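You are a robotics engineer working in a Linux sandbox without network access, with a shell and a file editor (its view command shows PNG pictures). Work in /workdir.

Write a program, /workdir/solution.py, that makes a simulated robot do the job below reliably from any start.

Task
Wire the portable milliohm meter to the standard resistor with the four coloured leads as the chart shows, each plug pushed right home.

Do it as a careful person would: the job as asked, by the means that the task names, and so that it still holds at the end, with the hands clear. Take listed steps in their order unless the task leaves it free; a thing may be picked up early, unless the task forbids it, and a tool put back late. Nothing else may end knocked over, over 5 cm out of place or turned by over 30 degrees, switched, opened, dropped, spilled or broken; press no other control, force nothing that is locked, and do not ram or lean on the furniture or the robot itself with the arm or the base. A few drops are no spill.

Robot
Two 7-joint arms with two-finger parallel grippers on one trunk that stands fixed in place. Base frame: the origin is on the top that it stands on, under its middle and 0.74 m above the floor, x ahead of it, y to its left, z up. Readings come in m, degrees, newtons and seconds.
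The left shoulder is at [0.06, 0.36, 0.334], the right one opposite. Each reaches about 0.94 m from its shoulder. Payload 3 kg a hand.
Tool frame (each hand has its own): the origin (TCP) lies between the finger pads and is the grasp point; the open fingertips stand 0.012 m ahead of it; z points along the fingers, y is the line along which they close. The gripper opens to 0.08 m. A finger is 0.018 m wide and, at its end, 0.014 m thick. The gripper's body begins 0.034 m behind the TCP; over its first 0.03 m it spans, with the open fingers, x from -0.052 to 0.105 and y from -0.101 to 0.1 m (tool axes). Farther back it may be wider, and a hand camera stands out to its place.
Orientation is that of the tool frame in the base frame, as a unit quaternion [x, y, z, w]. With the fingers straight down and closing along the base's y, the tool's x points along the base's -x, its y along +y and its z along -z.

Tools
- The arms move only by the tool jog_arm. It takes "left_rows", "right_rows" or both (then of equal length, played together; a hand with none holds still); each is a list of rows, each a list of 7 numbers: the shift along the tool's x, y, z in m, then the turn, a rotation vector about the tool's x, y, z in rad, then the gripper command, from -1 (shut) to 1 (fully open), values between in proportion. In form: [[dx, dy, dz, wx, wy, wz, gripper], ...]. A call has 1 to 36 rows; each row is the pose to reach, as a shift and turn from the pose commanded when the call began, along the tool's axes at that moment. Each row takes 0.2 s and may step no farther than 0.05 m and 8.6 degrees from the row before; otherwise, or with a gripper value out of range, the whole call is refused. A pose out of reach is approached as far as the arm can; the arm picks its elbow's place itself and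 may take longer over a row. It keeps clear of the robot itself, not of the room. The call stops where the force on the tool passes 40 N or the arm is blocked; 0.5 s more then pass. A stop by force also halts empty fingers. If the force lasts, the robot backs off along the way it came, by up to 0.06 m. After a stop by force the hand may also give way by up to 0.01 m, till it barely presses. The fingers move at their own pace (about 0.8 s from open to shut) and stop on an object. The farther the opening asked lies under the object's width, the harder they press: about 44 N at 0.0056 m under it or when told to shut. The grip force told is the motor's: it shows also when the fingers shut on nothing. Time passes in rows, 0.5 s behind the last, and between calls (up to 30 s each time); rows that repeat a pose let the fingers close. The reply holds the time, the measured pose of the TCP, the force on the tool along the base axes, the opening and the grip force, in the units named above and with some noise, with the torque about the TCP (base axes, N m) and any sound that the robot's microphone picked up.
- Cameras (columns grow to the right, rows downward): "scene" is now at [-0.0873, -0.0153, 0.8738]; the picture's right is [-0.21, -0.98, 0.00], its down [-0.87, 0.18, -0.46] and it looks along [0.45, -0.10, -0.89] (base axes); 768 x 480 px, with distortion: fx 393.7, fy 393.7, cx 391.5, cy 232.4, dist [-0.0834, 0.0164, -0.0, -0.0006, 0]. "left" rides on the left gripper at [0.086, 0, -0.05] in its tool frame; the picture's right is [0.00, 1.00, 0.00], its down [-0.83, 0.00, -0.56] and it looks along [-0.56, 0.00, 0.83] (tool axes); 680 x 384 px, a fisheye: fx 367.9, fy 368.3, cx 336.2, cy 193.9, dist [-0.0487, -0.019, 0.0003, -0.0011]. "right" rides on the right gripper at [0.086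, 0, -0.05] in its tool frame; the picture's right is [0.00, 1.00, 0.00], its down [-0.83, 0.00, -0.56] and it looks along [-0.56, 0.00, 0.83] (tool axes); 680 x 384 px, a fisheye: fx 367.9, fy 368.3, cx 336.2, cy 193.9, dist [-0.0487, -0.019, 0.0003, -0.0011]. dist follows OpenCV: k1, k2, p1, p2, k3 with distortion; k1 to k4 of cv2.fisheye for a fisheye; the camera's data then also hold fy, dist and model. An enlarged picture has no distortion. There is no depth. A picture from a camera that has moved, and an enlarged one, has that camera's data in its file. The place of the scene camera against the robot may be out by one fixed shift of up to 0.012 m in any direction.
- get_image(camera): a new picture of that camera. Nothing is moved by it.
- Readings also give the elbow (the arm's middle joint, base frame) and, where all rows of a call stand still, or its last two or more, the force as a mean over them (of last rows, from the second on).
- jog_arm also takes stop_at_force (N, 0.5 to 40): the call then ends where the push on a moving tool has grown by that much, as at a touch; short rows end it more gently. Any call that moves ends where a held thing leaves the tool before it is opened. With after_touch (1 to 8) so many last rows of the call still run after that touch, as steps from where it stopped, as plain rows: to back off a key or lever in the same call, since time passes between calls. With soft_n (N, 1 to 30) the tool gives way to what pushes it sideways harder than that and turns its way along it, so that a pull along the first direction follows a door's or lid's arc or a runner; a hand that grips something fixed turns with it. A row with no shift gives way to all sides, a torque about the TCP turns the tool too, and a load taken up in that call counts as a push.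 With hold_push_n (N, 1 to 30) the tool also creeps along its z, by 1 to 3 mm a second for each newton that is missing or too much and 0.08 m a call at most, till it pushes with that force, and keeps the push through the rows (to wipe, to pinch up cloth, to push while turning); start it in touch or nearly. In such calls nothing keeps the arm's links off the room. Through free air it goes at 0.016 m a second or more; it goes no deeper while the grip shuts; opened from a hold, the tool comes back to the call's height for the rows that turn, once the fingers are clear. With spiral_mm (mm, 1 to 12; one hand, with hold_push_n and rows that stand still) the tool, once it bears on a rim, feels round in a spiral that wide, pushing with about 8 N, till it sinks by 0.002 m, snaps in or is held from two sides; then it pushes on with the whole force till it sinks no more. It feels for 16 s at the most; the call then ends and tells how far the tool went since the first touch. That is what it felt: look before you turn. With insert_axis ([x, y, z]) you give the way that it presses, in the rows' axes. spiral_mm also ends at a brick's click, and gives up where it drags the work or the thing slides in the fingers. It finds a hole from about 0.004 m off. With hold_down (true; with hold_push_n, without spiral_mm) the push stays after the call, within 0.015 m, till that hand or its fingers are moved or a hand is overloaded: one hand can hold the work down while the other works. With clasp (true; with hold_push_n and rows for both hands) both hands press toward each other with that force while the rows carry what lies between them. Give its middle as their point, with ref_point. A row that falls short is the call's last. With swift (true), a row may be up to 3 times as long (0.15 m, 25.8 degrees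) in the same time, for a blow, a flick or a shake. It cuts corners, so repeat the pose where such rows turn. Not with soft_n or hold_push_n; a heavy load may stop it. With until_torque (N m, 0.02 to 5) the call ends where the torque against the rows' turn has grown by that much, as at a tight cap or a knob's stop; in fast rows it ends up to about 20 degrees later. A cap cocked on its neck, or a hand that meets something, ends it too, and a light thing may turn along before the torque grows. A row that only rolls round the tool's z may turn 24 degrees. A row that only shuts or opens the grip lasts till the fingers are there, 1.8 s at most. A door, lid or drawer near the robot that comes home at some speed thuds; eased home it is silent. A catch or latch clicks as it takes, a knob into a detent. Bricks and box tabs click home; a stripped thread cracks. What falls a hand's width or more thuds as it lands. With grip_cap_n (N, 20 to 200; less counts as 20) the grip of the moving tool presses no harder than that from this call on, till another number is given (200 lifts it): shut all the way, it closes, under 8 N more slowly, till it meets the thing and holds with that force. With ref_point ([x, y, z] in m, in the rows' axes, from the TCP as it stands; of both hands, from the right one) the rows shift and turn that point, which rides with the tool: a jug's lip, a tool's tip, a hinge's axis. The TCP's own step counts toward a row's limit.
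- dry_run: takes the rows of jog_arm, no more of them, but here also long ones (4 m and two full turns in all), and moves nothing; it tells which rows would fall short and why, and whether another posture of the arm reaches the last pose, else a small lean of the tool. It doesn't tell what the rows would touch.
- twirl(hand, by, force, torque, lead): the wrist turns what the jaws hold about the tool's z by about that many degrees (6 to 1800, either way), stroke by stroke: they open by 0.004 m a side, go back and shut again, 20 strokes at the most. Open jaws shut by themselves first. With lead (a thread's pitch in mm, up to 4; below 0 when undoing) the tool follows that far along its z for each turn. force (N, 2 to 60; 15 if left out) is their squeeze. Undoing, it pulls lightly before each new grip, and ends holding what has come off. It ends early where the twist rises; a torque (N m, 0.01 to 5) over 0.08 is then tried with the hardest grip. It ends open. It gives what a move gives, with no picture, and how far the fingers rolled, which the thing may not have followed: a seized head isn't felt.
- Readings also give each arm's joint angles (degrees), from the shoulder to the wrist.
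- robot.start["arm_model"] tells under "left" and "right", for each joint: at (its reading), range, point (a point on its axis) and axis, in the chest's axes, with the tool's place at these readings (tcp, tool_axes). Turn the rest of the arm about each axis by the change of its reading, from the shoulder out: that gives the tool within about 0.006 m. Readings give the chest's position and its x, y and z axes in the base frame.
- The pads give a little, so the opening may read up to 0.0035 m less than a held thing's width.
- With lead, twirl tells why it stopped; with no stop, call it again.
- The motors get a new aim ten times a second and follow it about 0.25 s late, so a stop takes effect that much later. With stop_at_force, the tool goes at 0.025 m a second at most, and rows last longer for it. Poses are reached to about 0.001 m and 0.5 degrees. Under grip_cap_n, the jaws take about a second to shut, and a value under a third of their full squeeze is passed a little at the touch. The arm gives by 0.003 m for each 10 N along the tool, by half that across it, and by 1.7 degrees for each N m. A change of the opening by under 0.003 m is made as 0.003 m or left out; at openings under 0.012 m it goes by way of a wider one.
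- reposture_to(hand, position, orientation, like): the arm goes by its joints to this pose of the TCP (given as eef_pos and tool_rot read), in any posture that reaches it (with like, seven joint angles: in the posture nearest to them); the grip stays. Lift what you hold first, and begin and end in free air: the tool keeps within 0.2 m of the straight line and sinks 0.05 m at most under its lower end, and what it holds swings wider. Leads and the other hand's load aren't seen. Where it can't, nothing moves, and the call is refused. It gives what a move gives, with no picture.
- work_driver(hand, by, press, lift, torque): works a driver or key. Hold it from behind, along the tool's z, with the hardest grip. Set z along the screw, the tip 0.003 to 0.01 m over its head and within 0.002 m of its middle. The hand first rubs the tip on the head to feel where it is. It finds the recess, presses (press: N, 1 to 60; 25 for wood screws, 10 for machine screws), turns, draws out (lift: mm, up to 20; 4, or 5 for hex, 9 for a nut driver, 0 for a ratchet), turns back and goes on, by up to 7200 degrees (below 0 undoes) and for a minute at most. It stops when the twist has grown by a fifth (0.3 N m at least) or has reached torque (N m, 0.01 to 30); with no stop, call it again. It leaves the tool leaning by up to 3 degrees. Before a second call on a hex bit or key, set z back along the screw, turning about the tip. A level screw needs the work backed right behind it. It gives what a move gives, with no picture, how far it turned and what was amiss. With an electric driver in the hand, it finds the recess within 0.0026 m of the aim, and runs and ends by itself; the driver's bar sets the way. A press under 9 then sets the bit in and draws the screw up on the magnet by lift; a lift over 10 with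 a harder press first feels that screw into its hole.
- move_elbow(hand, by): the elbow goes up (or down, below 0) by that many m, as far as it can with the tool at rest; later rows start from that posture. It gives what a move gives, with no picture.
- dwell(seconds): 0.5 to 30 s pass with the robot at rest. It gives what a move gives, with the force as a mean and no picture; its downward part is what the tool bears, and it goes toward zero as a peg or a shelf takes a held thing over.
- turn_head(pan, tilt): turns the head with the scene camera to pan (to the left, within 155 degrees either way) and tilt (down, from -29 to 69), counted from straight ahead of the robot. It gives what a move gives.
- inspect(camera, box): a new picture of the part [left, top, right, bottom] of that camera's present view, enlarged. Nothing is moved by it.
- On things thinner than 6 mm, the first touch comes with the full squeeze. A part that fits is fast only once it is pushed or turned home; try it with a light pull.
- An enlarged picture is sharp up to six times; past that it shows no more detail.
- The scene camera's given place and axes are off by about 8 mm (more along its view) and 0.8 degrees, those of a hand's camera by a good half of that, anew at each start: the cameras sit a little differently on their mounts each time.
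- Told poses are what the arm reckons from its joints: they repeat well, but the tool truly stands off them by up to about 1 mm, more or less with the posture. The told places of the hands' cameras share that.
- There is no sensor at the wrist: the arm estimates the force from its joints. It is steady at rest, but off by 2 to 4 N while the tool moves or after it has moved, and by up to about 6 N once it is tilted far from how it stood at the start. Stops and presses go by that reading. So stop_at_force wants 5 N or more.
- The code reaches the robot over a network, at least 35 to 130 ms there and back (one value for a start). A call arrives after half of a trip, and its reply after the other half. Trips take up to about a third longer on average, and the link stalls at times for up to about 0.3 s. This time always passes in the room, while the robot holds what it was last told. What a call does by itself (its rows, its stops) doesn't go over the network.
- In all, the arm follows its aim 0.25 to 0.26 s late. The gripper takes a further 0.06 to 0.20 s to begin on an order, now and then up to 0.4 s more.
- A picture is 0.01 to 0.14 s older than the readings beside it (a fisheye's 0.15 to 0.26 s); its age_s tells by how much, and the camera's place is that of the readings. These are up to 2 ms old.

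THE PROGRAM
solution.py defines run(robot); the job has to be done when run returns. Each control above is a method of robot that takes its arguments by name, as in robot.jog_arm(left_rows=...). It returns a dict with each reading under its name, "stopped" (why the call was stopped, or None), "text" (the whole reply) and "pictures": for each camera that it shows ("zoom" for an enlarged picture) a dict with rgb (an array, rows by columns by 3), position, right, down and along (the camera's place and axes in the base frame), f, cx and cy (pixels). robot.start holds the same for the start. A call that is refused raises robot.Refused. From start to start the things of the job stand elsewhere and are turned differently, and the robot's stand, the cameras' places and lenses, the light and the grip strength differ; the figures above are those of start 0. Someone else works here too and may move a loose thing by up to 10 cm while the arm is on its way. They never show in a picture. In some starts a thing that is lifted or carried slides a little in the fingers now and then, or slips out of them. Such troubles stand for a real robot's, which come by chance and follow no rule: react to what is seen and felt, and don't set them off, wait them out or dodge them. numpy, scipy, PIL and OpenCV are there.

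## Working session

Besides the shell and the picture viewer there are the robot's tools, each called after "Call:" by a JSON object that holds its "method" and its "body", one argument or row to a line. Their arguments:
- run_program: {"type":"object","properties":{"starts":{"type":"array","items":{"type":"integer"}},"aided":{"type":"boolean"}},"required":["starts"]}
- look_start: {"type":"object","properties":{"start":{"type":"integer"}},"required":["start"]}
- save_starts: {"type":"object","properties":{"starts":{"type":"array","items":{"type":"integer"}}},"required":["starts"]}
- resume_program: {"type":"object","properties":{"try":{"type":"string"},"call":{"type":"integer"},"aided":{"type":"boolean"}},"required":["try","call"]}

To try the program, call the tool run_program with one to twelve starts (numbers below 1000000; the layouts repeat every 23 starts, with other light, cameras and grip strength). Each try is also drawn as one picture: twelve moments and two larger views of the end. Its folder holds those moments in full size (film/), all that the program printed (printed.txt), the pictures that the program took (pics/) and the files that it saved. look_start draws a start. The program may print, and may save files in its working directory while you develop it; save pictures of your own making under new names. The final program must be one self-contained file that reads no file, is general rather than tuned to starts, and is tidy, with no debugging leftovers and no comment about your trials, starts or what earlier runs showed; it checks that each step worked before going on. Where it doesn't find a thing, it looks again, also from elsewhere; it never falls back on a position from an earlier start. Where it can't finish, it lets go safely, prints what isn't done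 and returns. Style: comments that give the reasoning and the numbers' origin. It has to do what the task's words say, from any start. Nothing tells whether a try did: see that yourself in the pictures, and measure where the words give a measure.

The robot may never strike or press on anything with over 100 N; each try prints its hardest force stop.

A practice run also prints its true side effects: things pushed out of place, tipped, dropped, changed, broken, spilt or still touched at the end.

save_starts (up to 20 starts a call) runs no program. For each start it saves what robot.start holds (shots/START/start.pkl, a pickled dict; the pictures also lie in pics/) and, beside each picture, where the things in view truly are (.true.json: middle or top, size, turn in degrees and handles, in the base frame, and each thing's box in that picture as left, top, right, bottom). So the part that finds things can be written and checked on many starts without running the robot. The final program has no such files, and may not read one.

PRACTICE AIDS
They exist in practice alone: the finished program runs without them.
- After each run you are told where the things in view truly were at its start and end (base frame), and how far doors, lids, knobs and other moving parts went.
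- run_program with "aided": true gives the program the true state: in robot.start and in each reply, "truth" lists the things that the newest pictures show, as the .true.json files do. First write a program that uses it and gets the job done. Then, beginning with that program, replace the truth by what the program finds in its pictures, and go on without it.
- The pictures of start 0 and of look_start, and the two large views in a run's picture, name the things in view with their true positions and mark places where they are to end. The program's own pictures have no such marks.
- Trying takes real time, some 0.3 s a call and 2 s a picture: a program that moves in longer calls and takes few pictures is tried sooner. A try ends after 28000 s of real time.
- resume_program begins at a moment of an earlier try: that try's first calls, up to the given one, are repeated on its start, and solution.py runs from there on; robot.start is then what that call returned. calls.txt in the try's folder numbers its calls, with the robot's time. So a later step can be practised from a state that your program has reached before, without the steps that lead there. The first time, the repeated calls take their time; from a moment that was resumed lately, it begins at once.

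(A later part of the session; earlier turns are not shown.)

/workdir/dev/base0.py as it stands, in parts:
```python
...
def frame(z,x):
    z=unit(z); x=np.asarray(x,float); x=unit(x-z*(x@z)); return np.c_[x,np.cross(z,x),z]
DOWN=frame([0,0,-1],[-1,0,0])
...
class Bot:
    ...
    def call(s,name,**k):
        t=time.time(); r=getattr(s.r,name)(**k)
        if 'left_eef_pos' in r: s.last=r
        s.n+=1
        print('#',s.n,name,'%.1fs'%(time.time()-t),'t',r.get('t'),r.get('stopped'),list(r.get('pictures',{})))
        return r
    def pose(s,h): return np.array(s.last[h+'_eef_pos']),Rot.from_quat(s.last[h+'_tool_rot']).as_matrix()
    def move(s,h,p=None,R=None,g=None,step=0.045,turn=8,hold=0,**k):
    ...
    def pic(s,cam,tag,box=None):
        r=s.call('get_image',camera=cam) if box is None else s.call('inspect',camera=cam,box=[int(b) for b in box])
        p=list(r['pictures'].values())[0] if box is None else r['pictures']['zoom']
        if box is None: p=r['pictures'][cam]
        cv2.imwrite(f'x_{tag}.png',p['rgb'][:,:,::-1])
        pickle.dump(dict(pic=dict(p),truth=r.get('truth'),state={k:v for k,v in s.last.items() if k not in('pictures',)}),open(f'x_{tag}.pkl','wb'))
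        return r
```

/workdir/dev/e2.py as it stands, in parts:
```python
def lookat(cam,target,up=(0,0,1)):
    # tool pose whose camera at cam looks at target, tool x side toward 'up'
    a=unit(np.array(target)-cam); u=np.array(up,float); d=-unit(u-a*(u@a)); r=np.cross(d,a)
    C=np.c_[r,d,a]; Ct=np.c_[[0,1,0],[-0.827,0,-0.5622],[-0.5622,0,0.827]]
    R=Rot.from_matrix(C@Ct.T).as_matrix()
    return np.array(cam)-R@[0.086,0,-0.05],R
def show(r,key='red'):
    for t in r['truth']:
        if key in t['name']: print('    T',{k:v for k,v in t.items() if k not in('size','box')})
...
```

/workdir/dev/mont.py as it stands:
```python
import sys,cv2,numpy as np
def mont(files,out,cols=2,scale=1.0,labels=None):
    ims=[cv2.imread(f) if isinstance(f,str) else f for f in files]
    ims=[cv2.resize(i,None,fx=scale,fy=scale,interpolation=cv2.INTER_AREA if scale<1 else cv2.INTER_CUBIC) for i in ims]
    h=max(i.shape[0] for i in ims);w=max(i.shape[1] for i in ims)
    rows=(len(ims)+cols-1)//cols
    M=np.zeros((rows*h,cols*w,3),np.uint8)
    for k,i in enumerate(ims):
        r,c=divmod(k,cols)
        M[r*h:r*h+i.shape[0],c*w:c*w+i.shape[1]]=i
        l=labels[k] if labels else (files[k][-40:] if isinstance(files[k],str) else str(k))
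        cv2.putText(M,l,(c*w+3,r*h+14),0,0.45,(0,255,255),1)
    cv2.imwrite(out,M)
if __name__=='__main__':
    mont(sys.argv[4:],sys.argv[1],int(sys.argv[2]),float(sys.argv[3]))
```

View /tmp/a.png

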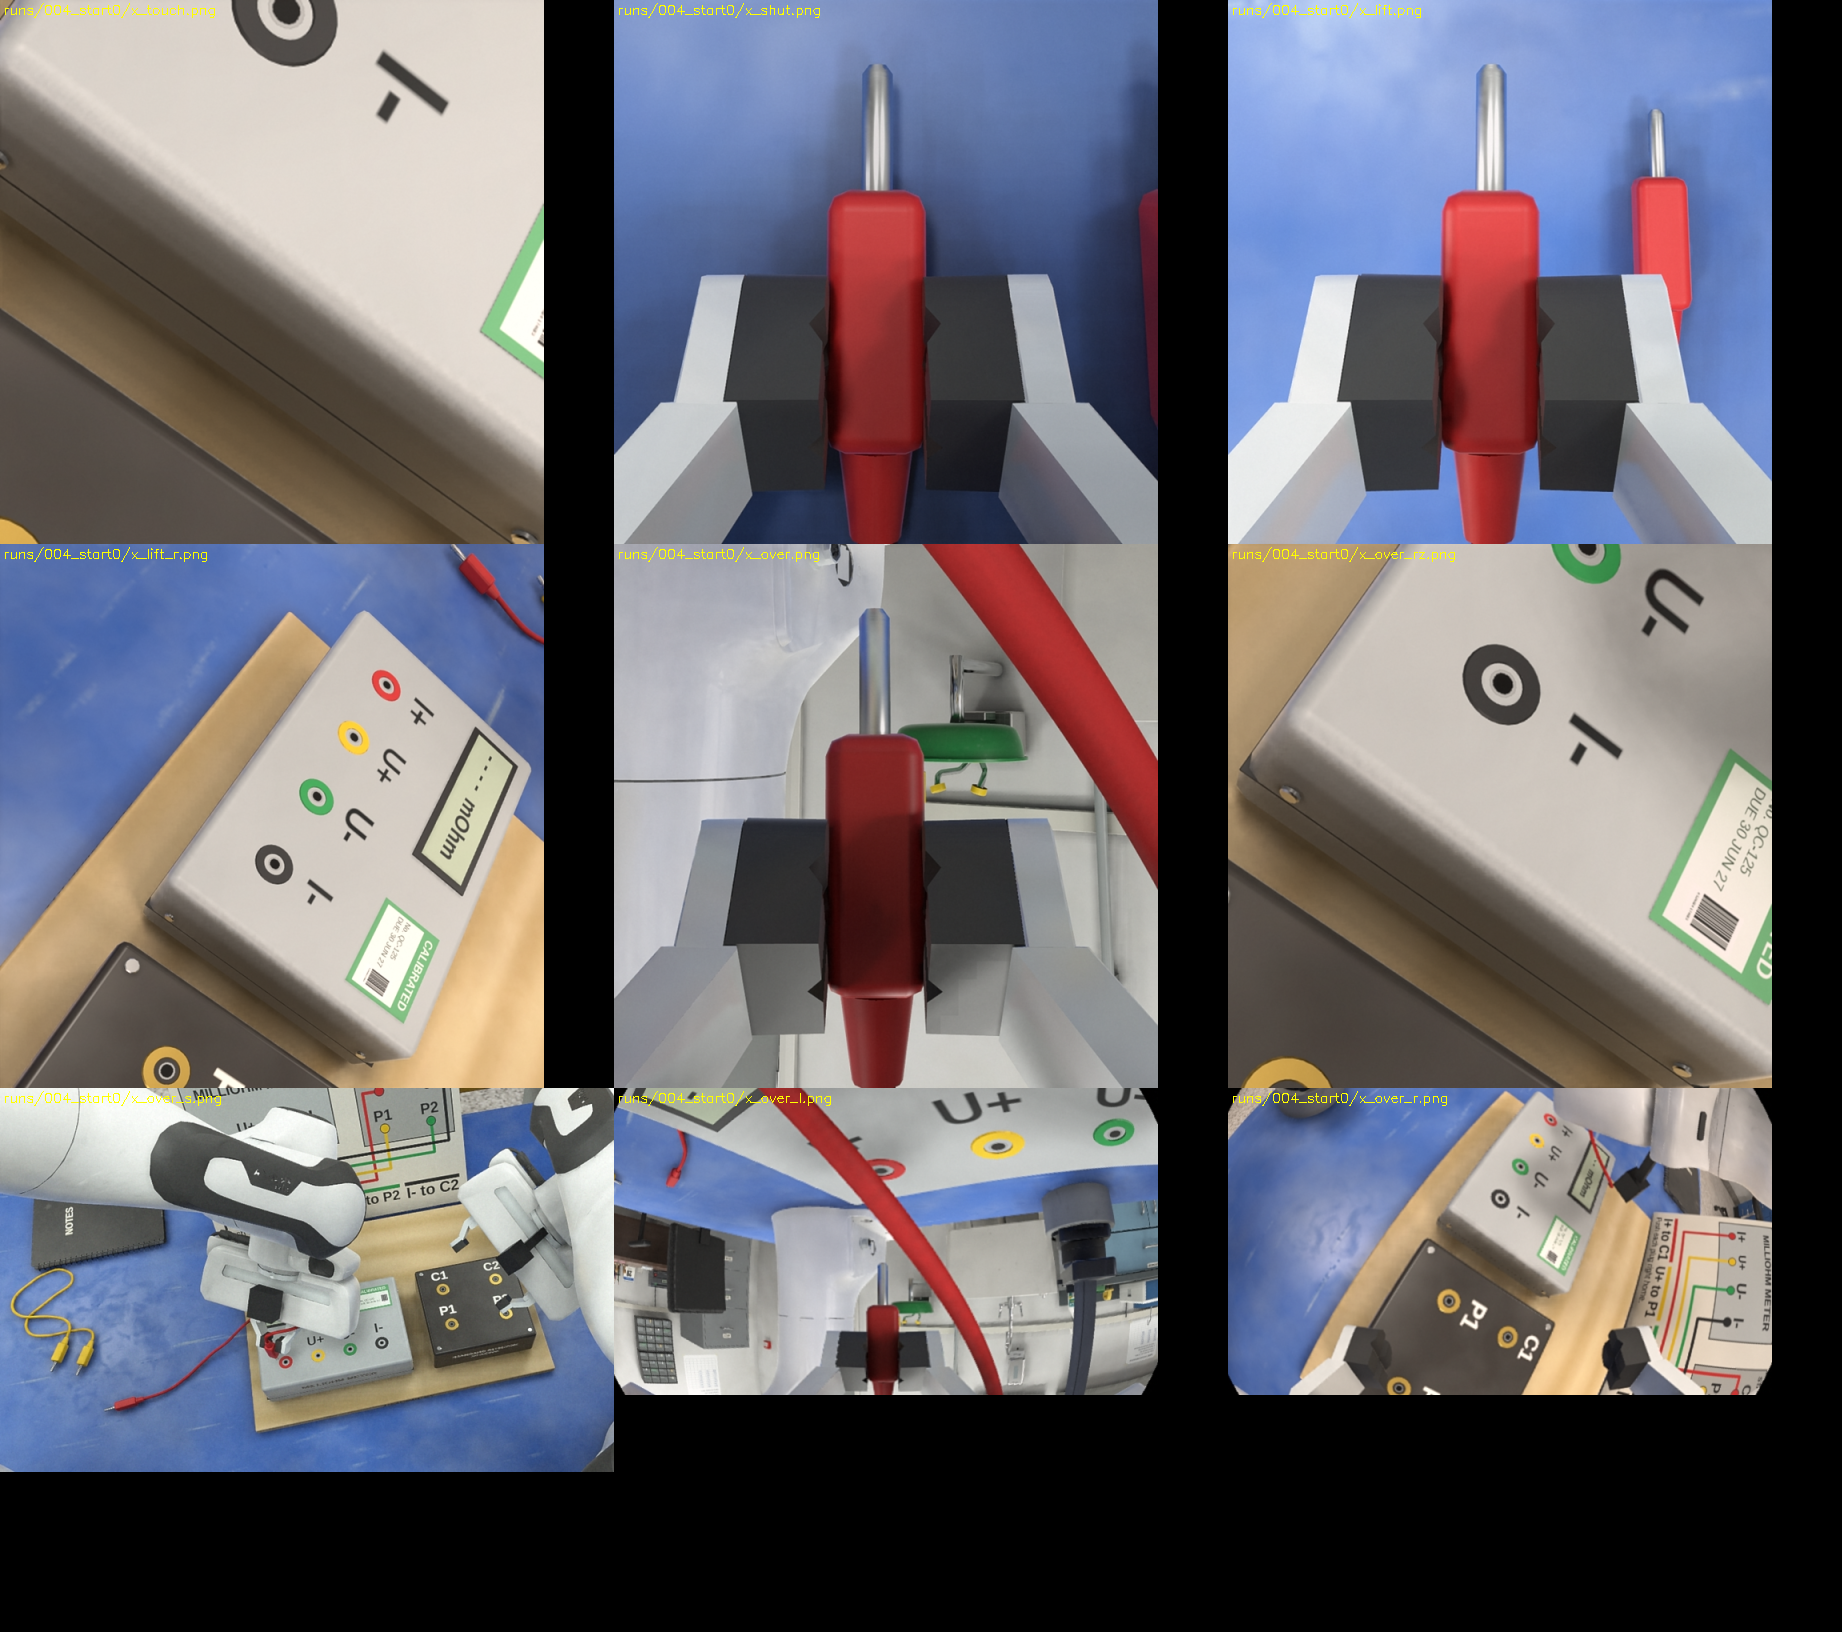

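```bash
cd /workdir; sed -n '1,/^def run/p' dev/e2.py | head -n -1 >> dev/base0.py; cat > dev/e3.py <<'E'
def run(robot):
    b=Bot(robot); b.grip['left']=-1
    b.call('dwell',seconds=0.5)
    p,R=b.pose('left')
    b.move('right',[0.36,-0.4,0.3],DOWN)
    b.move('right',*lookat([0.38,-0.28,0.22],[0.282,0.1175,0.0],(0,0,1)))
    p=p+[0.009,-0.0045,0]
    r=b.move('left',p-[0,0,0.030],R,step=0.01,hold=2); 
    r=b.pic('right','a',[250,40,430,220]);show(r)
    for i in range(11):
        r=b.move('left',p-[0,0,0.032+0.0025*i],R,step=0.002,hold=3); show(r,'red b'); print(r['left_mean force'],[k for k in r if 'sound' in k or 'hear' in k])
        if r['left_mean force'][2]>25: break
    print(r['text'])
    r=b.pic('right','b',[250,40,430,220]);show(r)
    r=b.pic('left','in',[240,200,440,384])
    p,_=b.pose('left')
    r=b.move('left',p,R,g=-0.4,hold=3)
    r=b.pic('left','open',[240,200,440,384]);show(r)
    b.move('left',p-R[:,2]*0.04,R,step=0.01)
    r=b.pic('left','back');show(r)
    b.move('left',p-R[:,2]*0.1+[0,0,0.05],R,step=0.01)
    r=b.pic('left','back2');show(r)
    r=b.pic('right','c',[200,40,480,260]);show(r)
    r=b.pic('scene','over_s',[130,100,500,330]); show(r)
E
cat dev/base0.py dev/e3.py > solution.py
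```

```text
(no output)
```

Call:
{"method": "resume_program", "body": {
  "try": "004_start0",
  "call": 21,
  "aided": true
}}

```text
start 0: the program ran to its end; ended at 50 s after 22 calls; force stops 1, the hardest at 104 N; side effects: none; picture: runs/005_start0/film.png
truly, at the start (base frame, m): yellow test lead middle [0.48, 0.479, 0.003]; yellow banana plug middle [0.392, 0.461, 0.006], turned -111.0 degrees; yellow banana plug middle [0.378, 0.423, 0.006], turned -111.0 degrees; red test lead middle [0.447, 0.361, 0.003]; red banana plug middle [0.299, 0.368, 0.006], turned -96.0 degrees; red banana plug middle [0.295, 0.328, 0.006], turned -96.0 degrees; black test lead middle [0.298, -0.448, 0.003]; black banana plug middle [0.143, -0.44, 0.006], turned -86.0 degrees; black banana plug middle [0.146, -0.48, 0.006], turned -86.0 degrees; green test lead middle [0.267, -0.596, 0.003]; green banana plug middle [0.131, -0.523, 0.006], turned -111.0 degrees; green banana plug middle [0.116, -0.56, 0.006], turned -111.0 degrees; wiring chart middle [0.639, 0.0, 0.133], turned -90.0 degrees; portable milliohm meter middle [0.317, 0.05, 0.04], turned -90.0 degrees; notebook middle [0.635, 0.405, 0.007], turned 2.0 degrees; four-wire kit board middle [0.372, -0.04, 0.006], turned -90.0 degrees
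truly, at the end (base frame, m): yellow test lead middle [0.48, 0.479, 0.003]; yellow banana plug middle [0.392, 0.461, 0.006], turned -111.0 degrees; yellow banana plug middle [0.378, 0.423, 0.006], turned -111.0 degrees; red test lead middle [0.347, 0.153, 0.054]; red banana plug middle [0.294, 0.358, 0.006], turned -173.0 degrees; red banana plug middle [0.282, 0.117, 0.083], turned 61.0 degrees; black test lead middle [0.298, -0.448, 0.003]; green test lead middle [0.267, -0.596, 0.003]; standard resistor middle [0.317, -0.16, 0.04], turned -90.0 degrees; portable milliohm meter middle [0.318, 0.05, 0.04], turned -90.0 degrees; four-wire kit board middle [0.372, -0.04, 0.006], turned -90.0 degrees; wiring chart middle [0.639, 0.0, 0.133], turned -90.0 degrees
z': 0.14}
    T {'name': 'red banana plug', 'centre': [0.294, 0.36, 0.006], 'yaw': -173.0, 'tilt': 90, 'foot_top_z': [0.0, 0.012]}
    T {'name': 'red banana plug', 'centre': [0.282, 0.117, 0.083], 'yaw': 60.0, 'tilt': 3, 'foot_top_z': [0.06, 0.106]}
# 17 jog_arm 3.7s t 46.3 None []
    left at [0.3155 0.0982 0.1252] err mm [-0.555   0.2342 -2.1216] deg 1.04 F [-1.5, -1.4, -0.5] w 0.0242 0.1 q [22.4, 18.1, 18.9, 130.4, 3.8, 77.2, -169.6]
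# 18 get_image 1.1s t None None ['left']
    T {'name': 'red test lead', 'centre': [0.347, 0.153, 0.054], 'corners': [[0.422, 0.105, 0.048], [0.298, 0.327, 0.006], [0.298, 0.327, 0.006], [0.302, 0.067, 0.12]], 'top_z': 0.142}
    T {'name': 'red banana plug', 'centre': [0.294, 0.358, 0.006], 'yaw': -173.0, 'tilt': 90, 'foot_top_z': [0.0, 0.012]}
    T {'name': 'red banana plug', 'centre': [0.282, 0.117, 0.083], 'yaw': 61.0, 'tilt': 3, 'foot_top_z': [0.06, 0.106]}
# 19 jog_arm 2.3s t 49.3 None []
    left at [0.3529 0.0772 0.2193] err mm [ 0.1624  0.1356 -0.654 ] deg 0.35 F [-0.8, -0.9, 0.3] w 0.0242 0.0 q [21.2, 12.8, 19.7, 120.4, 4.6, 91.4, -169.1]
# 20 get_image 1.2s t None None ['left']
    T {'name': 'red test lead', 'centre': [0.347, 0.153, 0.054], 'corners': [[0.422, 0.105, 0.048], [0.298, 0.327, 0.006], [0.298, 0.327, 0.006], [0.302, 0.067, 0.12]], 'top_z': 0.142}
    T {'name': 'red banana plug', 'centre': [0.294, 0.358, 0.006], 'yaw': -173.0, 'tilt': 90, 'foot_top_z': [0.0, 0.012]}
    T {'name': 'red banana plug', 'centre': [0.282, 0.117, 0.083], 'yaw': 61.0, 'tilt': 3, 'foot_top_z': [0.06, 0.106]}
# 21 inspect 1.2s t None None ['zoom']
    T {'name': 'red test lead', 'centre': [0.347, 0.153, 0.054], 'corners': [[0.422, 0.105, 0.048], [0.298, 0.327, 0.006], [0.298, 0.327, 0.006], [0.302, 0.067, 0.12]], 'top_z': 0.142}
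    T {'name': 'red banana plug', 'centre': [0.294, 0.358, 0.006], 'yaw': -173.0, 'tilt': 90, 'foot_top_z': [0.0, 0.012]}
    T {'name': 'red banana plug', 'centre': [0.282, 0.117, 0.083], 'yaw': 61.0, 'tilt': 3, 'foot_top_z': [0.06, 0.106]}
# 22 inspect 0.7s t None None ['zoom']
    T {'name': 'red test lead', 'centre': [0.347, 0.153, 0.054], 'corners': [[0.422, 0.105, 0.048], [0.298, 0.327, 0.006], [0.298, 0.327, 0.006], [0.302, 0.067, 0.12]], 'top_z': 0.142}
    T {'name': 'red banana plug', 'centre': [0.294, 0.358, 0.006], 'yaw': -173.0, 'tilt': 90, 'foot_top_z': [0.0, 0.012]}
    T {'name': 'red banana plug', 'centre': [0.282, 0.117, 0.083], 'yaw': 61.0, 'tilt': 3, 'foot_top_z': [0.06, 0.106]}
```

```bash
cd /workdir; R=runs/005_start0; grep -v "test lead\|0.294, 0.3" $R/printed.txt | cut -c1-330 | head -90; python3 dev/mont.py /tmp/a.png 3 0.8 $R/x_{a,b,c,in,open,over_s,back,back2}.png
```

```text
# 1 dwell 3.1s t 24.6 None []
# 2 jog_arm 6.6s t 26.9 None []
    right at [ 0.3606 -0.4     0.3   ] err mm [0.6 0.  0. ] deg 0.51 F [0.9, -1.1, -0.3] w 0.08 0.1 q [-52.7, -58.0, 42.0, 160.3, 36.4, 73.5, -39.5]
# 3 jog_arm 10.5s t 30.5 None []
    right at [ 0.3669 -0.2229  0.1382] err mm [ 0.9401  0.1515 -1.4524] deg 0.39 F [-3.1, -2.8, -0.2] w 0.08 0.0 q [-67.0, 43.3, 48.4, 147.2, 46.5, 73.5, 21.7]
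# 4 jog_arm 5.2s t 32.3 None []
    left at [0.2905 0.1123 0.1111] err mm [-0.7  0.   0.2] deg 0.42 F [-1.3, -1.5, 1.7] w 0.0112 44.5 q [22.9, 15.7, 19.0, 136.9, 4.9, 71.9, -170.2]
# 5 inspect 1.4s t None None ['zoom']
    T {'name': 'red banana plug', 'centre': [0.295, 0.364, 0.006], 'yaw': -175.0, 'tilt': 90, 'foot_top_z': [0.0, 0.012]}
    T {'name': 'red banana plug', 'centre': [0.281, 0.118, 0.096], 'yaw': 61.0, 'tilt': 0, 'foot_top_z': [0.073, 0.119]}
# 6 jog_arm 5.2s t 33.9 None []
    left at [0.2915 0.1118 0.1092] err mm [ 0.3 -0.5  0.3] deg 0.20 F [-0.8, -1.4, 0.3] w 0.0112 44.3 q [23.1, 16.2, 18.9, 136.5, 4.5, 72.0, -169.6]
    T {'name': 'red banana plug', 'centre': [0.295, 0.364, 0.006], 'yaw': -175.0, 'tilt': 90, 'foot_top_z': [0.0, 0.012]}
    T {'name': 'red banana plug', 'centre': [0.282, 0.118, 0.094], 'yaw': 61.0, 'tilt': 0, 'foot_top_z': [0.071, 0.117]}
[-0.84, -1.43, 0.37] []
# 7 jog_arm 5.4s t 35.4 None []
    left at [0.2917 0.1128 0.1062] err mm [ 0.5  0.5 -0.2] deg 0.20 F [-0.8, -1.3, -0.7] w 0.0112 44.1 q [23.0, 16.6, 18.8, 136.6, 4.3, 71.5, -169.7]
    T {'name': 'red banana plug', 'centre': [0.282, 0.119, 0.091], 'yaw': 61.0, 'tilt': 0, 'foot_top_z': [0.068, 0.114]}
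[-0.72, -1.37, -0.69] []
# 8 jog_arm 4.6s t 37.0 None []
    left at [0.2909 0.112  0.1037] err mm [-0.3 -0.3 -0.2] deg 0.36 F [1.0, -0.8, 0.0] w 0.0112 44.3 q [23.0, 16.9, 18.8, 136.7, 4.6, 71.0, -169.3]
    T {'name': 'red banana plug', 'centre': [0.282, 0.118, 0.088], 'yaw': 61.0, 'tilt': 0, 'foot_top_z': [0.065, 0.111]}
[0.87, -0.95, 0.1] []
# 9 jog_arm 4.8s t 38.5 None []
    left at [0.2917 0.1122 0.1023] err mm [ 0.5 -0.1  0.9] deg 0.48 F [-1.0, -3.8, 2.3] w 0.0112 44.0 q [22.9, 17.4, 18.8, 136.3, 4.5, 71.2, -170.0]
    T {'name': 'red banana plug', 'centre': [0.282, 0.118, 0.087], 'yaw': 61.0, 'tilt': 0, 'foot_top_z': [0.064, 0.11]}
[-1.05, -3.87, 2.36] []
# 10 jog_arm 5.3s t 40.1 None []
    left at [0.2908 0.1122 0.0992] err mm [-0.4 -0.1  0.3] deg 0.86 F [-3.2, -1.0, 7.8] w 0.0112 43.8 q [23.1, 17.1, 18.9, 137.2, 4.2, 69.6, -169.5]
    T {'name': 'red banana plug', 'centre': [0.282, 0.118, 0.083], 'yaw': 61.0, 'tilt': 1, 'foot_top_z': [0.06, 0.107]}
[-1.37, -2.97, 5.74] []
# 11 jog_arm 5.9s t 41.6 None []
    left at [0.2907 0.1126 0.0984] err mm [-0.5  0.3  2. ] deg 1.36 F [-8.1, 2.4, 17.1] w 0.0112 44.1 q [23.1, 16.9, 18.9, 137.5, 4.2, 68.9, -169.5]
    T {'name': 'red banana plug', 'centre': [0.282, 0.118, 0.082], 'yaw': 61.0, 'tilt': 1, 'foot_top_z': [0.059, 0.106]}
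[-6.34, -0.56, 12.88] []
# 12 jog_arm 7.5s t 43.5 stopped in row 6 (left hand): the force on the tool passed its limit at 104 N (the readings are from after the stop); the commanded pose is now the measured one []
    left at [0.2916 0.1119 0.0989] err mm [ 0.4 -0.4  5. ] deg 2.23 F [1.5, -2.3, 6.5] w 0.0112 44.2 q [23.0, 16.4, 19.1, 138.0, 4.0, 68.2, -169.5]
    T {'name': 'red banana plug', 'centre': [0.282, 0.118, 0.083], 'yaw': 60.0, 'tilt': 0, 'foot_top_z': [0.06, 0.106]}
[-12.48, 3.48, 27.53] []
t: 43.5
left_eef_pos: [0.2916, 0.1119, 0.0989]
left_tool_rot: [0.9, -0.24, -0.35, -0.093]
left_contact_force: [1.5, -2.3, 6.5]
left_mean force: [-12.48, 3.48, 27.53]
left_wrist_torque: [0.08, 0.1, -0.08]
left_width: 0.0112
left_grip_force: 44.2
left_joint angles: [23.0, 16.4, 19.1, 138.0, 4.0, 68.2, -169.5]
left_elbow: [0.1998, 0.2711, 0.6149]
right_eef_pos: [0.3668, -0.2229, 0.1384]
right_tool_rot: [-0.415, -0.525, -0.458, 0.585]
right_contact_force: [-2.1, -2.3, 0.0]
right_mean force: [-2.91, -2.7, 1.08]
right_wrist_torque: [0.1, 0.13, -0.42]
right_width: 0.08
right_grip_force: 0.1
right_joint angles: [-67.0, 43.2, 48.5, 147.2, 46.5, 73.5, 21.7]
right_elbow: [0.2169, -0.5722, 0.527]
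left joints allow a turn about the tool's z of: [40.0, -300.0]
chest position: [0.0001, 0.0001, 0.3339]
chest axes: [[1.0, 0.0, 0.0001], [0.0, 1.0, 0.0001], [-0.0001, -0.0001, 1.0]]
head pan, tilt: [-11.9, 62.4]
stops so far: 1, the hardest at 104 N
stopped in row 6 (left hand): the force on the tool passed its limit at 104 N (the readings are from after the stop); the commanded pose is now the measured one
# 13 inspect 1.0s t None None ['zoom']
    T {'name': 'red banana plug', 'centre': [0.283, 0.118, 0.083], 'yaw': 60.0, 'tilt': 0, 'foot_top_z': [0.06, 0.106]}
# 14 inspect 1.3s t None None ['zoom']
# 15 jog_arm 4.9s t 44.9 None []
    left at [0.2923 0.1116 0.0998] err mm [ 0.7 -0.3  0.9] deg 0.50 F [-1.5, 0.3, 7.3] w 0.0242 0.1 q [22.9, 17.4, 19.0, 136.6, 4.0, 70.2, -169.5]
# 16 inspect 1.0s t None None ['zoom']
    T {'name': 'red banana plug', 'centre': [0.282, 0.117, 0.083], 'yaw': 60.0, 'tilt': 3, 'foot_top_z': [0.06, 0.106]}
# 17 jog_arm 3.7s t 46.3 None []
    left at [0.3155 0.0982 0.1252] err mm [-0.555   0.2342 -2.1216] deg 1.04 F [-1.5, -1.4, -0.5] w 0.0242 0.1 q [22.4, 18.1, 18.9, 130.4, 3.8, 77.2, -169.6]
# 18 get_image 1.1s t None None ['left']
    T {'name': 'red banana plug', 'centre': [0.282, 0.117, 0.083], 'yaw': 61.0, 'tilt': 3, 'foot_top_z': [0.06, 0.106]}
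# 19 jog_arm 2.3s t 49.3 None []
    left at [0.3529 0.0772 0.2193] err mm [ 0.1624  0.1356 -0.654 ] deg 0.35 F [-0.8, -0.9, 0.3] w 0.0242 0.0 q [21.2, 12.8, 19.7, 120.4, 4.6, 91.4, -169.1]
# 20 get_image 1.2s t None None ['left']
    T {'name': 'red banana plug', 'centre': [0.282, 0.117, 0.083], 'yaw': 61.0, 'tilt': 3, 'foot_top_z': [0.06, 0.106]}
# 21 inspect 1.2s t None None ['zoom']
    T {'name': 'red banana plug', 'centre': [0.282, 0.117, 0.083], 'yaw': 61.0, 'tilt': 3, 'foot_top_z': [0.06, 0.106]}
# 22 inspect 0.7s t None None ['zoom']
    T {'name': 'red banana plug', 'centre': [0.282, 0.117, 0.083], 'yaw': 61.0, 'tilt': 3, 'foot_top_z': [0.06, 0.106]}
```

View /tmp/a.png

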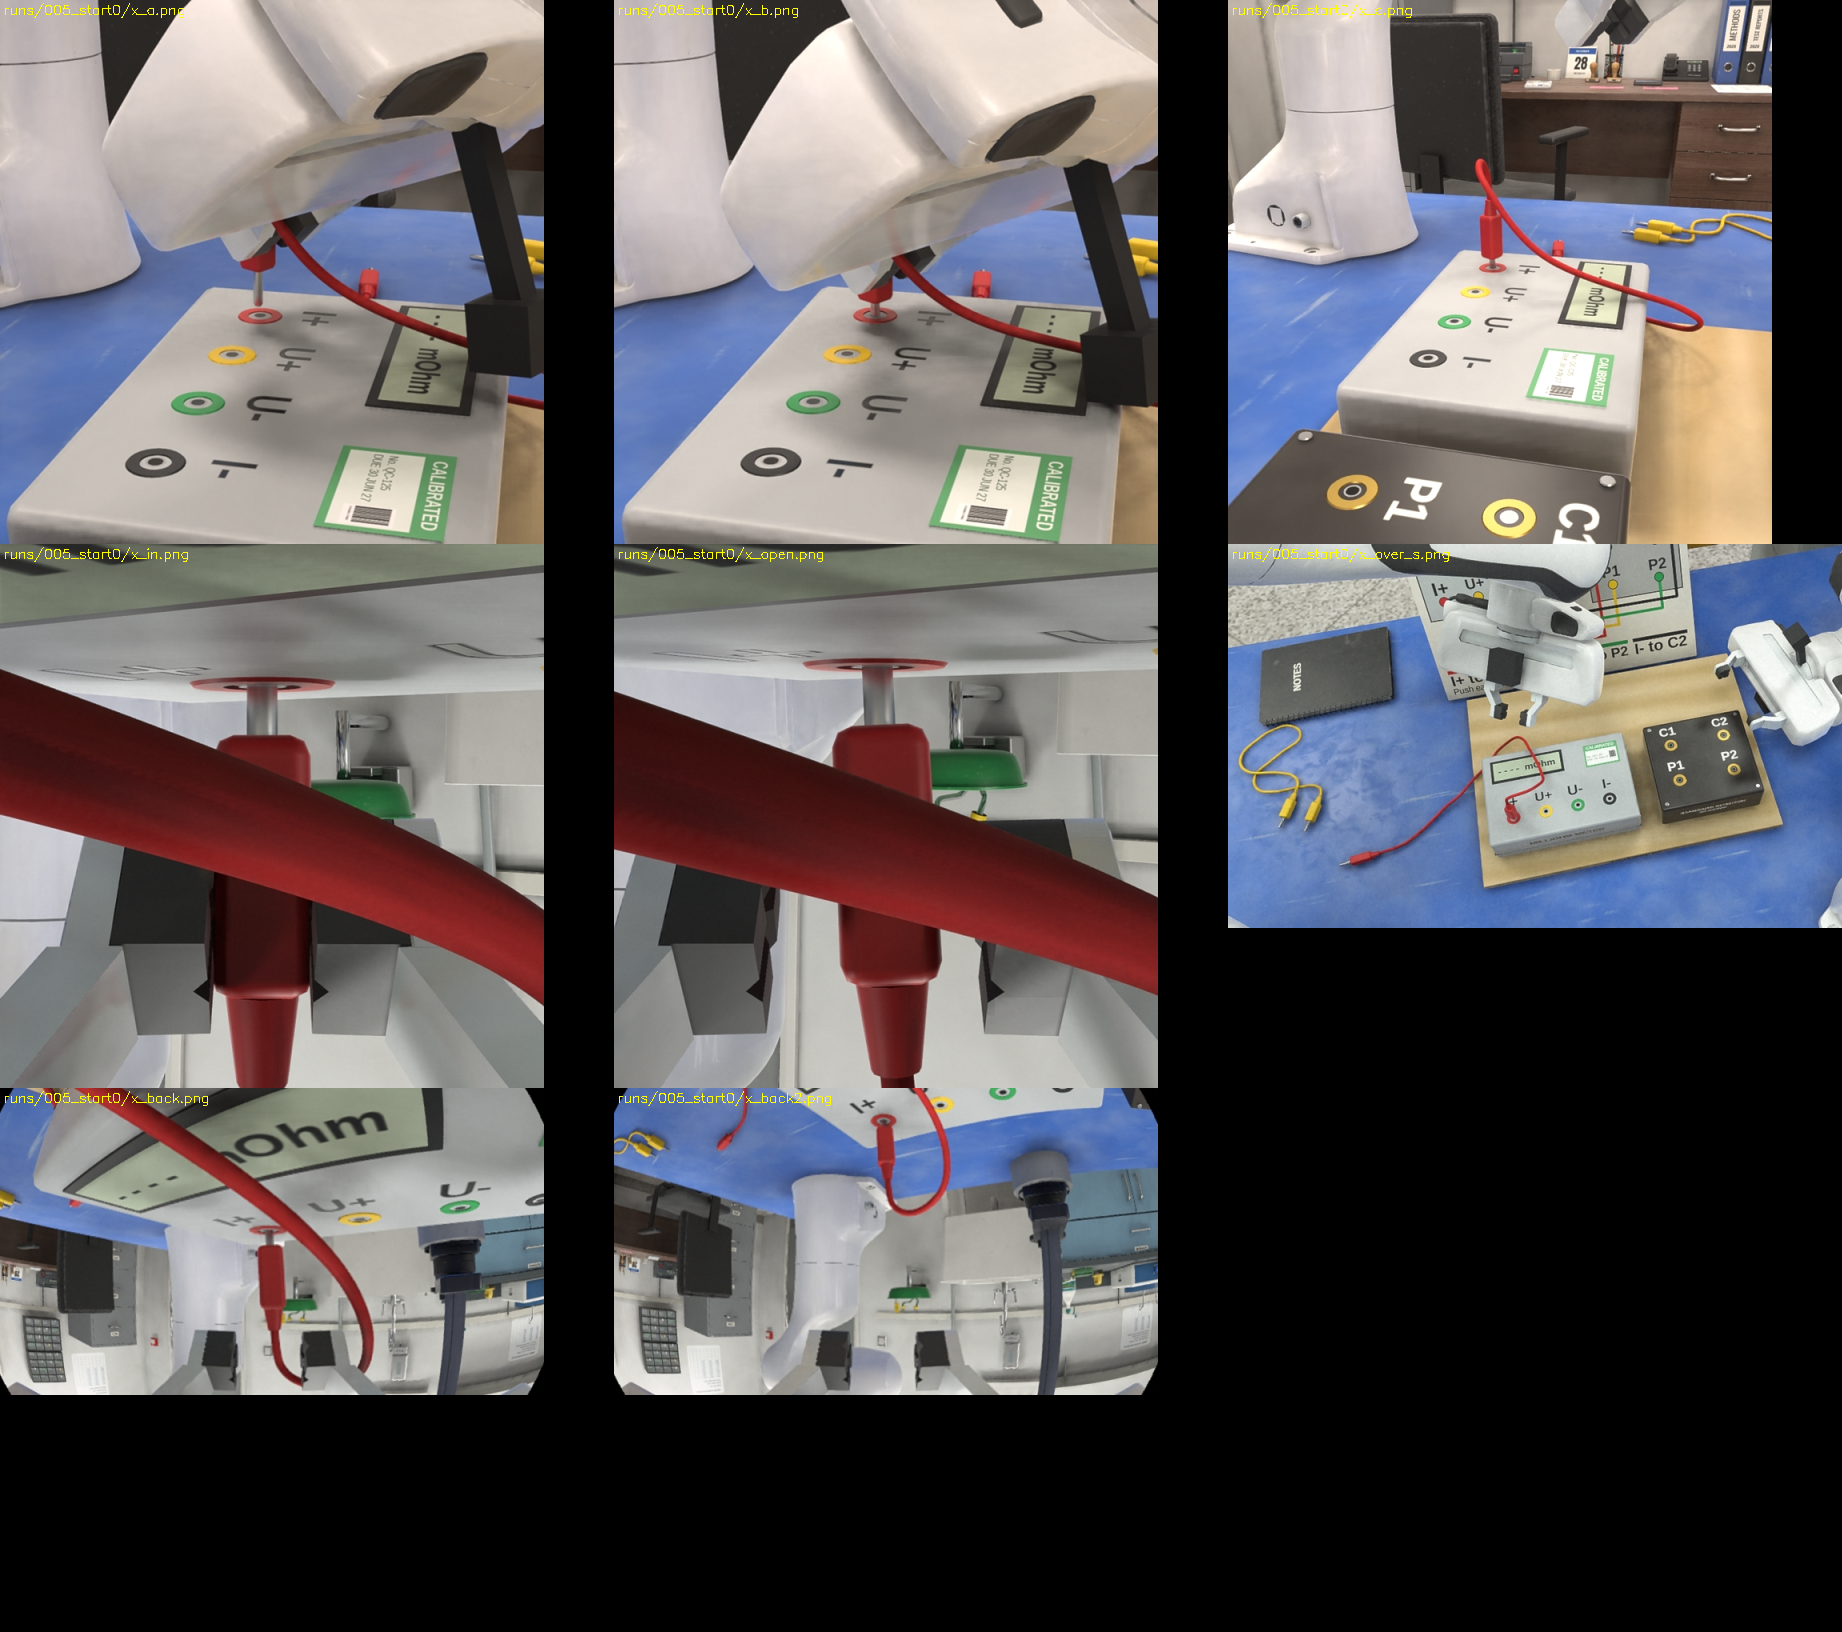

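```bash
cd /workdir; cat > dev/e4.py <<'E'
def extra(r): print('    >>',[l for l in r['text'].split('\n') if not l.startswith(('left_e','left_t','left_w','left_g','left_j','right_','chest','head','t:','left joints'))])
def run(robot):
    b=Bot(robot); b.grip['left']=-1
    b.call('dwell',seconds=0.5)
    Z=np.array([0,0,1.])
    R=frame([-1,0,-1],-Z)
    p=np.array([0.282+0.0105,0.1175,0.068+0.039])
    r=b.move('left',p+[0,0,0.03],R,step=0.01)
    r=b.move('left',p+[0.002,0.002,0.003],R,step=0.01); show(r,'red b')
    b.pic('left','a',[240,170,440,384])
    ax=[float(v) for v in R.T@-Z]
    r=b.move('left',None,None,hold=1,hold_push_n=12,spiral_mm=5,insert_axis=ax); show(r,'red b');extra(r)
    b.pic('left','b',[240,170,440,384])
    r=b.move('left',None,None,hold=5,hold_push_n=20,insert_axis=ax); show(r,'red b');extra(r)
    b.pic('left','c',[240,170,440,384])
    r=b.move('left',None,None,hold=5,hold_push_n=28,insert_axis=ax); show(r,'red b');extra(r)
    b.pic('left','d',[240,170,440,384])
    p,_=b.pose('left')
    for i in range(5):
        r=b.move('left',p+[0,0,0.0015*i],R,hold=1); show(r,'red b');extra(r)
    b.pic('left','e',[240,170,440,384])
    r=b.pic('scene','over_s',[240,200,368,300]); show(r)
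E
cat dev/base0.py dev/e4.py > solution.py
```

```text
(no output)
```

Call:
{"method": "resume_program", "body": {
  "try": "004_start0",
  "call": 21,
  "aided": true
}}

```text
start 0: the program ran to its end; ended at 42 s after 17 calls; force stops 0; side effects: kelvin red lead b is still touched; kelvin red lead is still touched; picture: runs/006_start0/film.png
truly, at the start (base frame, m): yellow test lead middle [0.48, 0.479, 0.003]; yellow banana plug middle [0.392, 0.461, 0.006], turned -111.0 degrees; yellow banana plug middle [0.378, 0.423, 0.006], turned -111.0 degrees; red test lead middle [0.447, 0.361, 0.003]; red banana plug middle [0.299, 0.368, 0.006], turned -96.0 degrees; red banana plug middle [0.295, 0.328, 0.006], turned -96.0 degrees; black test lead middle [0.298, -0.448, 0.003]; black banana plug middle [0.143, -0.44, 0.006], turned -86.0 degrees; black banana plug middle [0.146, -0.48, 0.006], turned -86.0 degrees; green test lead middle [0.267, -0.596, 0.003]; green banana plug middle [0.131, -0.523, 0.006], turned -111.0 degrees; green banana plug middle [0.116, -0.56, 0.006], turned -111.0 degrees; wiring chart middle [0.639, 0.0, 0.133], turned -90.0 degrees; portable milliohm meter middle [0.317, 0.05, 0.04], turned -90.0 degrees; notebook middle [0.635, 0.405, 0.007], turned 2.0 degrees; four-wire kit board middle [0.372, -0.04, 0.006], turned -90.0 degrees
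truly, at the end (base frame, m): yellow test lead middle [0.48, 0.479, 0.003]; yellow banana plug middle [0.392, 0.461, 0.006], turned -111.0 degrees; yellow banana plug middle [0.378, 0.423, 0.006], turned -111.0 degrees; red test lead middle [0.359, 0.165, 0.05]; red banana plug middle [0.294, 0.365, 0.006], turned -171.0 degrees; red banana plug middle [0.283, 0.116, 0.08], turned 91.0 degrees; portable milliohm meter middle [0.317, 0.049, 0.043], turned -90.0 degrees; standard resistor middle [0.317, -0.16, 0.04], turned -90.0 degrees; four-wire kit board middle [0.372, -0.04, 0.006], turned -90.0 degrees; wiring chart middle [0.639, 0.0, 0.133], turned -90.0 degrees
 91.0, 'tilt': 1, 'foot_top_z': [0.052, 0.098]}
    >> ['left_contact_force: [-5.2, 1.8, 27.0]']
# 12 jog_arm 4.0s t 39.0 None []
    left at [0.2932 0.1169 0.0906] err mm [-0.5  0.5 -1.5] deg 0.40 F [-4.2, 1.9, 19.5] w 0.0112 44.4 q [17.8, 15.5, 16.3, 142.3, 22.3, 63.1, -162.6]
    T {'name': 'red banana plug', 'centre': [0.294, 0.368, 0.006], 'yaw': -174.0, 'tilt': 90, 'foot_top_z': [0.0, 0.012]}
    T {'name': 'red banana plug', 'centre': [0.282, 0.117, 0.075], 'yaw': 90.0, 'tilt': 0, 'foot_top_z': [0.052, 0.098]}
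    >> ['left_contact_force: [-4.2, 1.9, 19.5]']
# 13 jog_arm 4.3s t 40.0 None []
    left at [0.2931 0.1168 0.0906] err mm [-0.6  0.4 -3. ] deg 0.42 F [-3.7, 4.0, 9.8] w 0.0112 43.8 q [18.0, 15.4, 16.4, 142.3, 21.9, 63.1, -162.0]
    T {'name': 'red banana plug', 'centre': [0.294, 0.368, 0.006], 'yaw': -174.0, 'tilt': 90, 'foot_top_z': [0.0, 0.012]}
    T {'name': 'red banana plug', 'centre': [0.282, 0.117, 0.075], 'yaw': 90.0, 'tilt': 1, 'foot_top_z': [0.052, 0.098]}
    >> ['left_contact_force: [-3.7, 4.0, 9.8]']
# 14 jog_arm 3.1s t 40.9 None []
    left at [0.2932 0.1168 0.0906] err mm [-0.5  0.4 -4.5] deg 0.25 F [-2.1, 3.9, -4.9] w 0.0112 43.7 q [17.9, 15.5, 16.4, 142.2, 22.1, 63.2, -162.1]
    T {'name': 'red banana plug', 'centre': [0.294, 0.368, 0.006], 'yaw': -174.0, 'tilt': 90, 'foot_top_z': [0.0, 0.012]}
    T {'name': 'red banana plug', 'centre': [0.282, 0.117, 0.075], 'yaw': 90.0, 'tilt': 1, 'foot_top_z': [0.052, 0.098]}
    >> ['left_contact_force: [-2.1, 3.9, -4.9]']
# 15 jog_arm 3.1s t 41.9 None []
    left at [0.2937 0.1158 0.0954] err mm [ 0.  -0.6 -1.2] deg 0.47 F [-0.4, 0.5, -13.0] w 0.0112 43.3 q [17.8, 14.6, 16.5, 142.4, 22.3, 63.6, -162.0]
    T {'name': 'red banana plug', 'centre': [0.294, 0.365, 0.006], 'yaw': -171.0, 'tilt': 90, 'foot_top_z': [0.0, 0.012]}
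    T {'name': 'red banana plug', 'centre': [0.283, 0.116, 0.08], 'yaw': 91.0, 'tilt': 0, 'foot_top_z': [0.057, 0.103]}
    >> ['left_contact_force: [-0.4, 0.5, -13.0]']
# 16 inspect 1.0s t None None ['zoom']
# 17 inspect 1.0s t None None ['zoom']
    T {'name': 'red test lead', 'centre': [0.359, 0.165, 0.05], 'corners': [[0.439, 0.121, 0.04], [0.299, 0.335, 0.006], [0.299, 0.335, 0.006], [0.317, 0.078, 0.117]], 'top_z': 0.138}
    T {'name': 'red banana plug', 'centre': [0.294, 0.365, 0.006], 'yaw': -171.0, 'tilt': 90, 'foot_top_z': [0.0, 0.012]}
    T {'name': 'red banana plug', 'centre': [0.283, 0.116, 0.08], 'yaw': 91.0, 'tilt': 0, 'foot_top_z': [0.057, 0.103]}
```

```bash
cd /workdir; R=runs/006_start0; grep -v "test lead\|0.29., 0.3" $R/printed.txt | cut -c1-630 | head -40; python3 dev/mont.py /tmp/a.png 3 0.8 $R/x_{a,b,c,d,e,over_s}.png
```

```text
# 1 dwell 3.8s t 24.6 None []
# 2 jog_arm 4.1s t 25.9 None []
    left at [0.2927 0.1177 0.1376] err mm [0.2 0.2 0.6] deg 0.40 F [0.6, -0.9, -0.3] w 0.0112 44.4 q [17.8, 8.1, 16.1, 142.6, 22.8, 70.4, -161.6]
# 3 jog_arm 3.4s t 27.0 None []
    left at [0.2942 0.1196 0.1101] err mm [-0.3  0.1  0.1] deg 0.27 F [0.5, -1.1, 1.0] w 0.0112 44.2 q [17.8, 12.2, 15.9, 142.7, 22.5, 66.0, -162.3]
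    T {'name': 'red banana plug', 'centre': [0.283, 0.12, 0.094], 'yaw': 91.0, 'tilt': 0, 'foot_top_z': [0.071, 0.117]}
# 4 inspect 1.3s t None None ['zoom']
# 5 jog_arm 25.7s t 33.5 stopped in row 2 (left hand): it sank and bears again, or is held from two sides; the commanded pose is now the measured one []
    left at [0.2934 0.1165 0.0956] err mm [ -0.8  -3.1 -14.5] deg 1.09 F [0.7, -0.5, 0.4] w 0.0112 44.3 q [18.0, 15.3, 16.1, 141.6, 21.9, 65.0, -161.6]
    T {'name': 'red banana plug', 'centre': [0.282, 0.117, 0.08], 'yaw': 91.0, 'tilt': 1, 'foot_top_z': [0.057, 0.103]}
    >> ['left_contact_force: [0.7, -0.5, 0.4]', 'left_mean force: [0.16, -0.46, 6.52]', 'the left tool went since the first touch: [-0.0008, -0.0029, -0.011]', 'stopped in row 2 (left hand): it sank and bears again, or is held from two sides; the commanded pose is now the measured one']
# 6 inspect 1.7s t None None ['zoom']
# 7 jog_arm 6.7s t 35.3 None []
    left at [0.2938 0.1164 0.0942] err mm [ 0.4 -0.1 -1.4] deg 0.64 F [-4.1, 1.1, 18.6] w 0.0112 43.6 q [17.9, 16.0, 16.1, 141.1, 21.7, 65.5, -161.6]
    T {'name': 'red banana plug', 'centre': [0.283, 0.117, 0.079], 'yaw': 90.0, 'tilt': 2, 'foot_top_z': [0.056, 0.102]}
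    >> ['left_contact_force: [-4.1, 1.1, 18.6]', 'left_mean force: [-3.19, 1.21, 17.72]']
# 8 inspect 1.0s t None None ['zoom']
# 9 jog_arm 6.8s t 37.1 None []
    left at [0.2937 0.1164 0.0906] err mm [-0.1  0.  -3.6] deg 0.19 F [-3.5, 2.1, 23.9] w 0.0112 43.7 q [17.9, 16.5, 16.1, 141.2, 21.7, 64.7, -161.8]
    T {'name': 'red banana plug', 'centre': [0.282, 0.117, 0.075], 'yaw': 90.0, 'tilt': 2, 'foot_top_z': [0.052, 0.099]}
    >> ['left_contact_force: [-3.5, 2.1, 23.9]', 'left_mean force: [-4.55, 1.86, 22.85]', 'heard: snap']
# 10 inspect 1.1s t None None ['zoom']
# 11 jog_arm 3.8s t 38.1 None []
    left at [0.2935 0.1166 0.0906] err mm [-0.2  0.2  0. ] deg 0.60 F [-5.2, 1.8, 27.0] w 0.0112 44.2 q [17.8, 16.0, 16.2, 141.8, 22.1, 63.9, -162.1]
    T {'name': 'red banana plug', 'centre': [0.282, 0.117, 0.075], 'yaw': 91.0, 'tilt': 1, 'foot_top_z': [0.052, 0.098]}
    >> ['left_contact_force: [-5.2, 1.8, 27.0]']
# 12 jog_arm 4.0s t 39.0 None []
    left at [0.2932 0.1169 0.0906] err mm [-0.5  0.5 -1.5] deg 0.40 F [-4.2, 1.9, 19.5] w 0.0112 44.4 q [17.8, 15.5, 16.3, 142.3, 22.3, 63.1, -162.6]
    T {'name': 'red banana plug', 'centre': [0.282, 0.117, 0.075], 'yaw': 90.0, 'tilt': 0, 'foot_top_z': [0.052, 0.098]}
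    >> ['left_contact_force: [-4.2, 1.9, 19.5]']
# 13 jog_arm 4.3s t 40.0 None []
    left at [0.2931 0.1168 0.0906] err mm [-0.6  0.4 -3. ] deg 0.42 F [-3.7, 4.0, 9.8] w 0.0112 43.8 q [18.0, 15.4, 16.4, 142.3, 21.9, 63.1, -162.0]
    T {'name': 'red banana plug', 'centre': [0.282, 0.117, 0.075], 'yaw': 90.0, 'tilt': 1, 'foot_top_z': [0.052, 0.098]}
    >> ['left_contact_force: [-3.7, 4.0, 9.8]']
# 14 jog_arm 3.1s t 40.9 None []
    left at [0.2932 0.1168 0.0906] err mm [-0.5  0.4 -4.5] deg 0.25 F [-2.1, 3.9, -4.9] w 0.0112 43.7 q [17.9, 15.5, 16.4, 142.2, 22.1, 63.2, -162.1]
    T {'name': 'red banana plug', 'centre': [0.282, 0.117, 0.075], 'yaw': 90.0, 'tilt': 1, 'foot_top_z': [0.052, 0.098]}
    >> ['left_contact_force: [-2.1, 3.9, -4.9]']
# 15 jog_arm 3.1s t 41.9 None []
    left at [0.2937 0.1158 0.0954] err mm [ 0.  -0.6 -1.2] deg 0.47 F [-0.4, 0.5, -13.0] w 0.0112 43.3 q [17.8, 14.6, 16.5, 142.4, 22.3, 63.6, -162.0]
```

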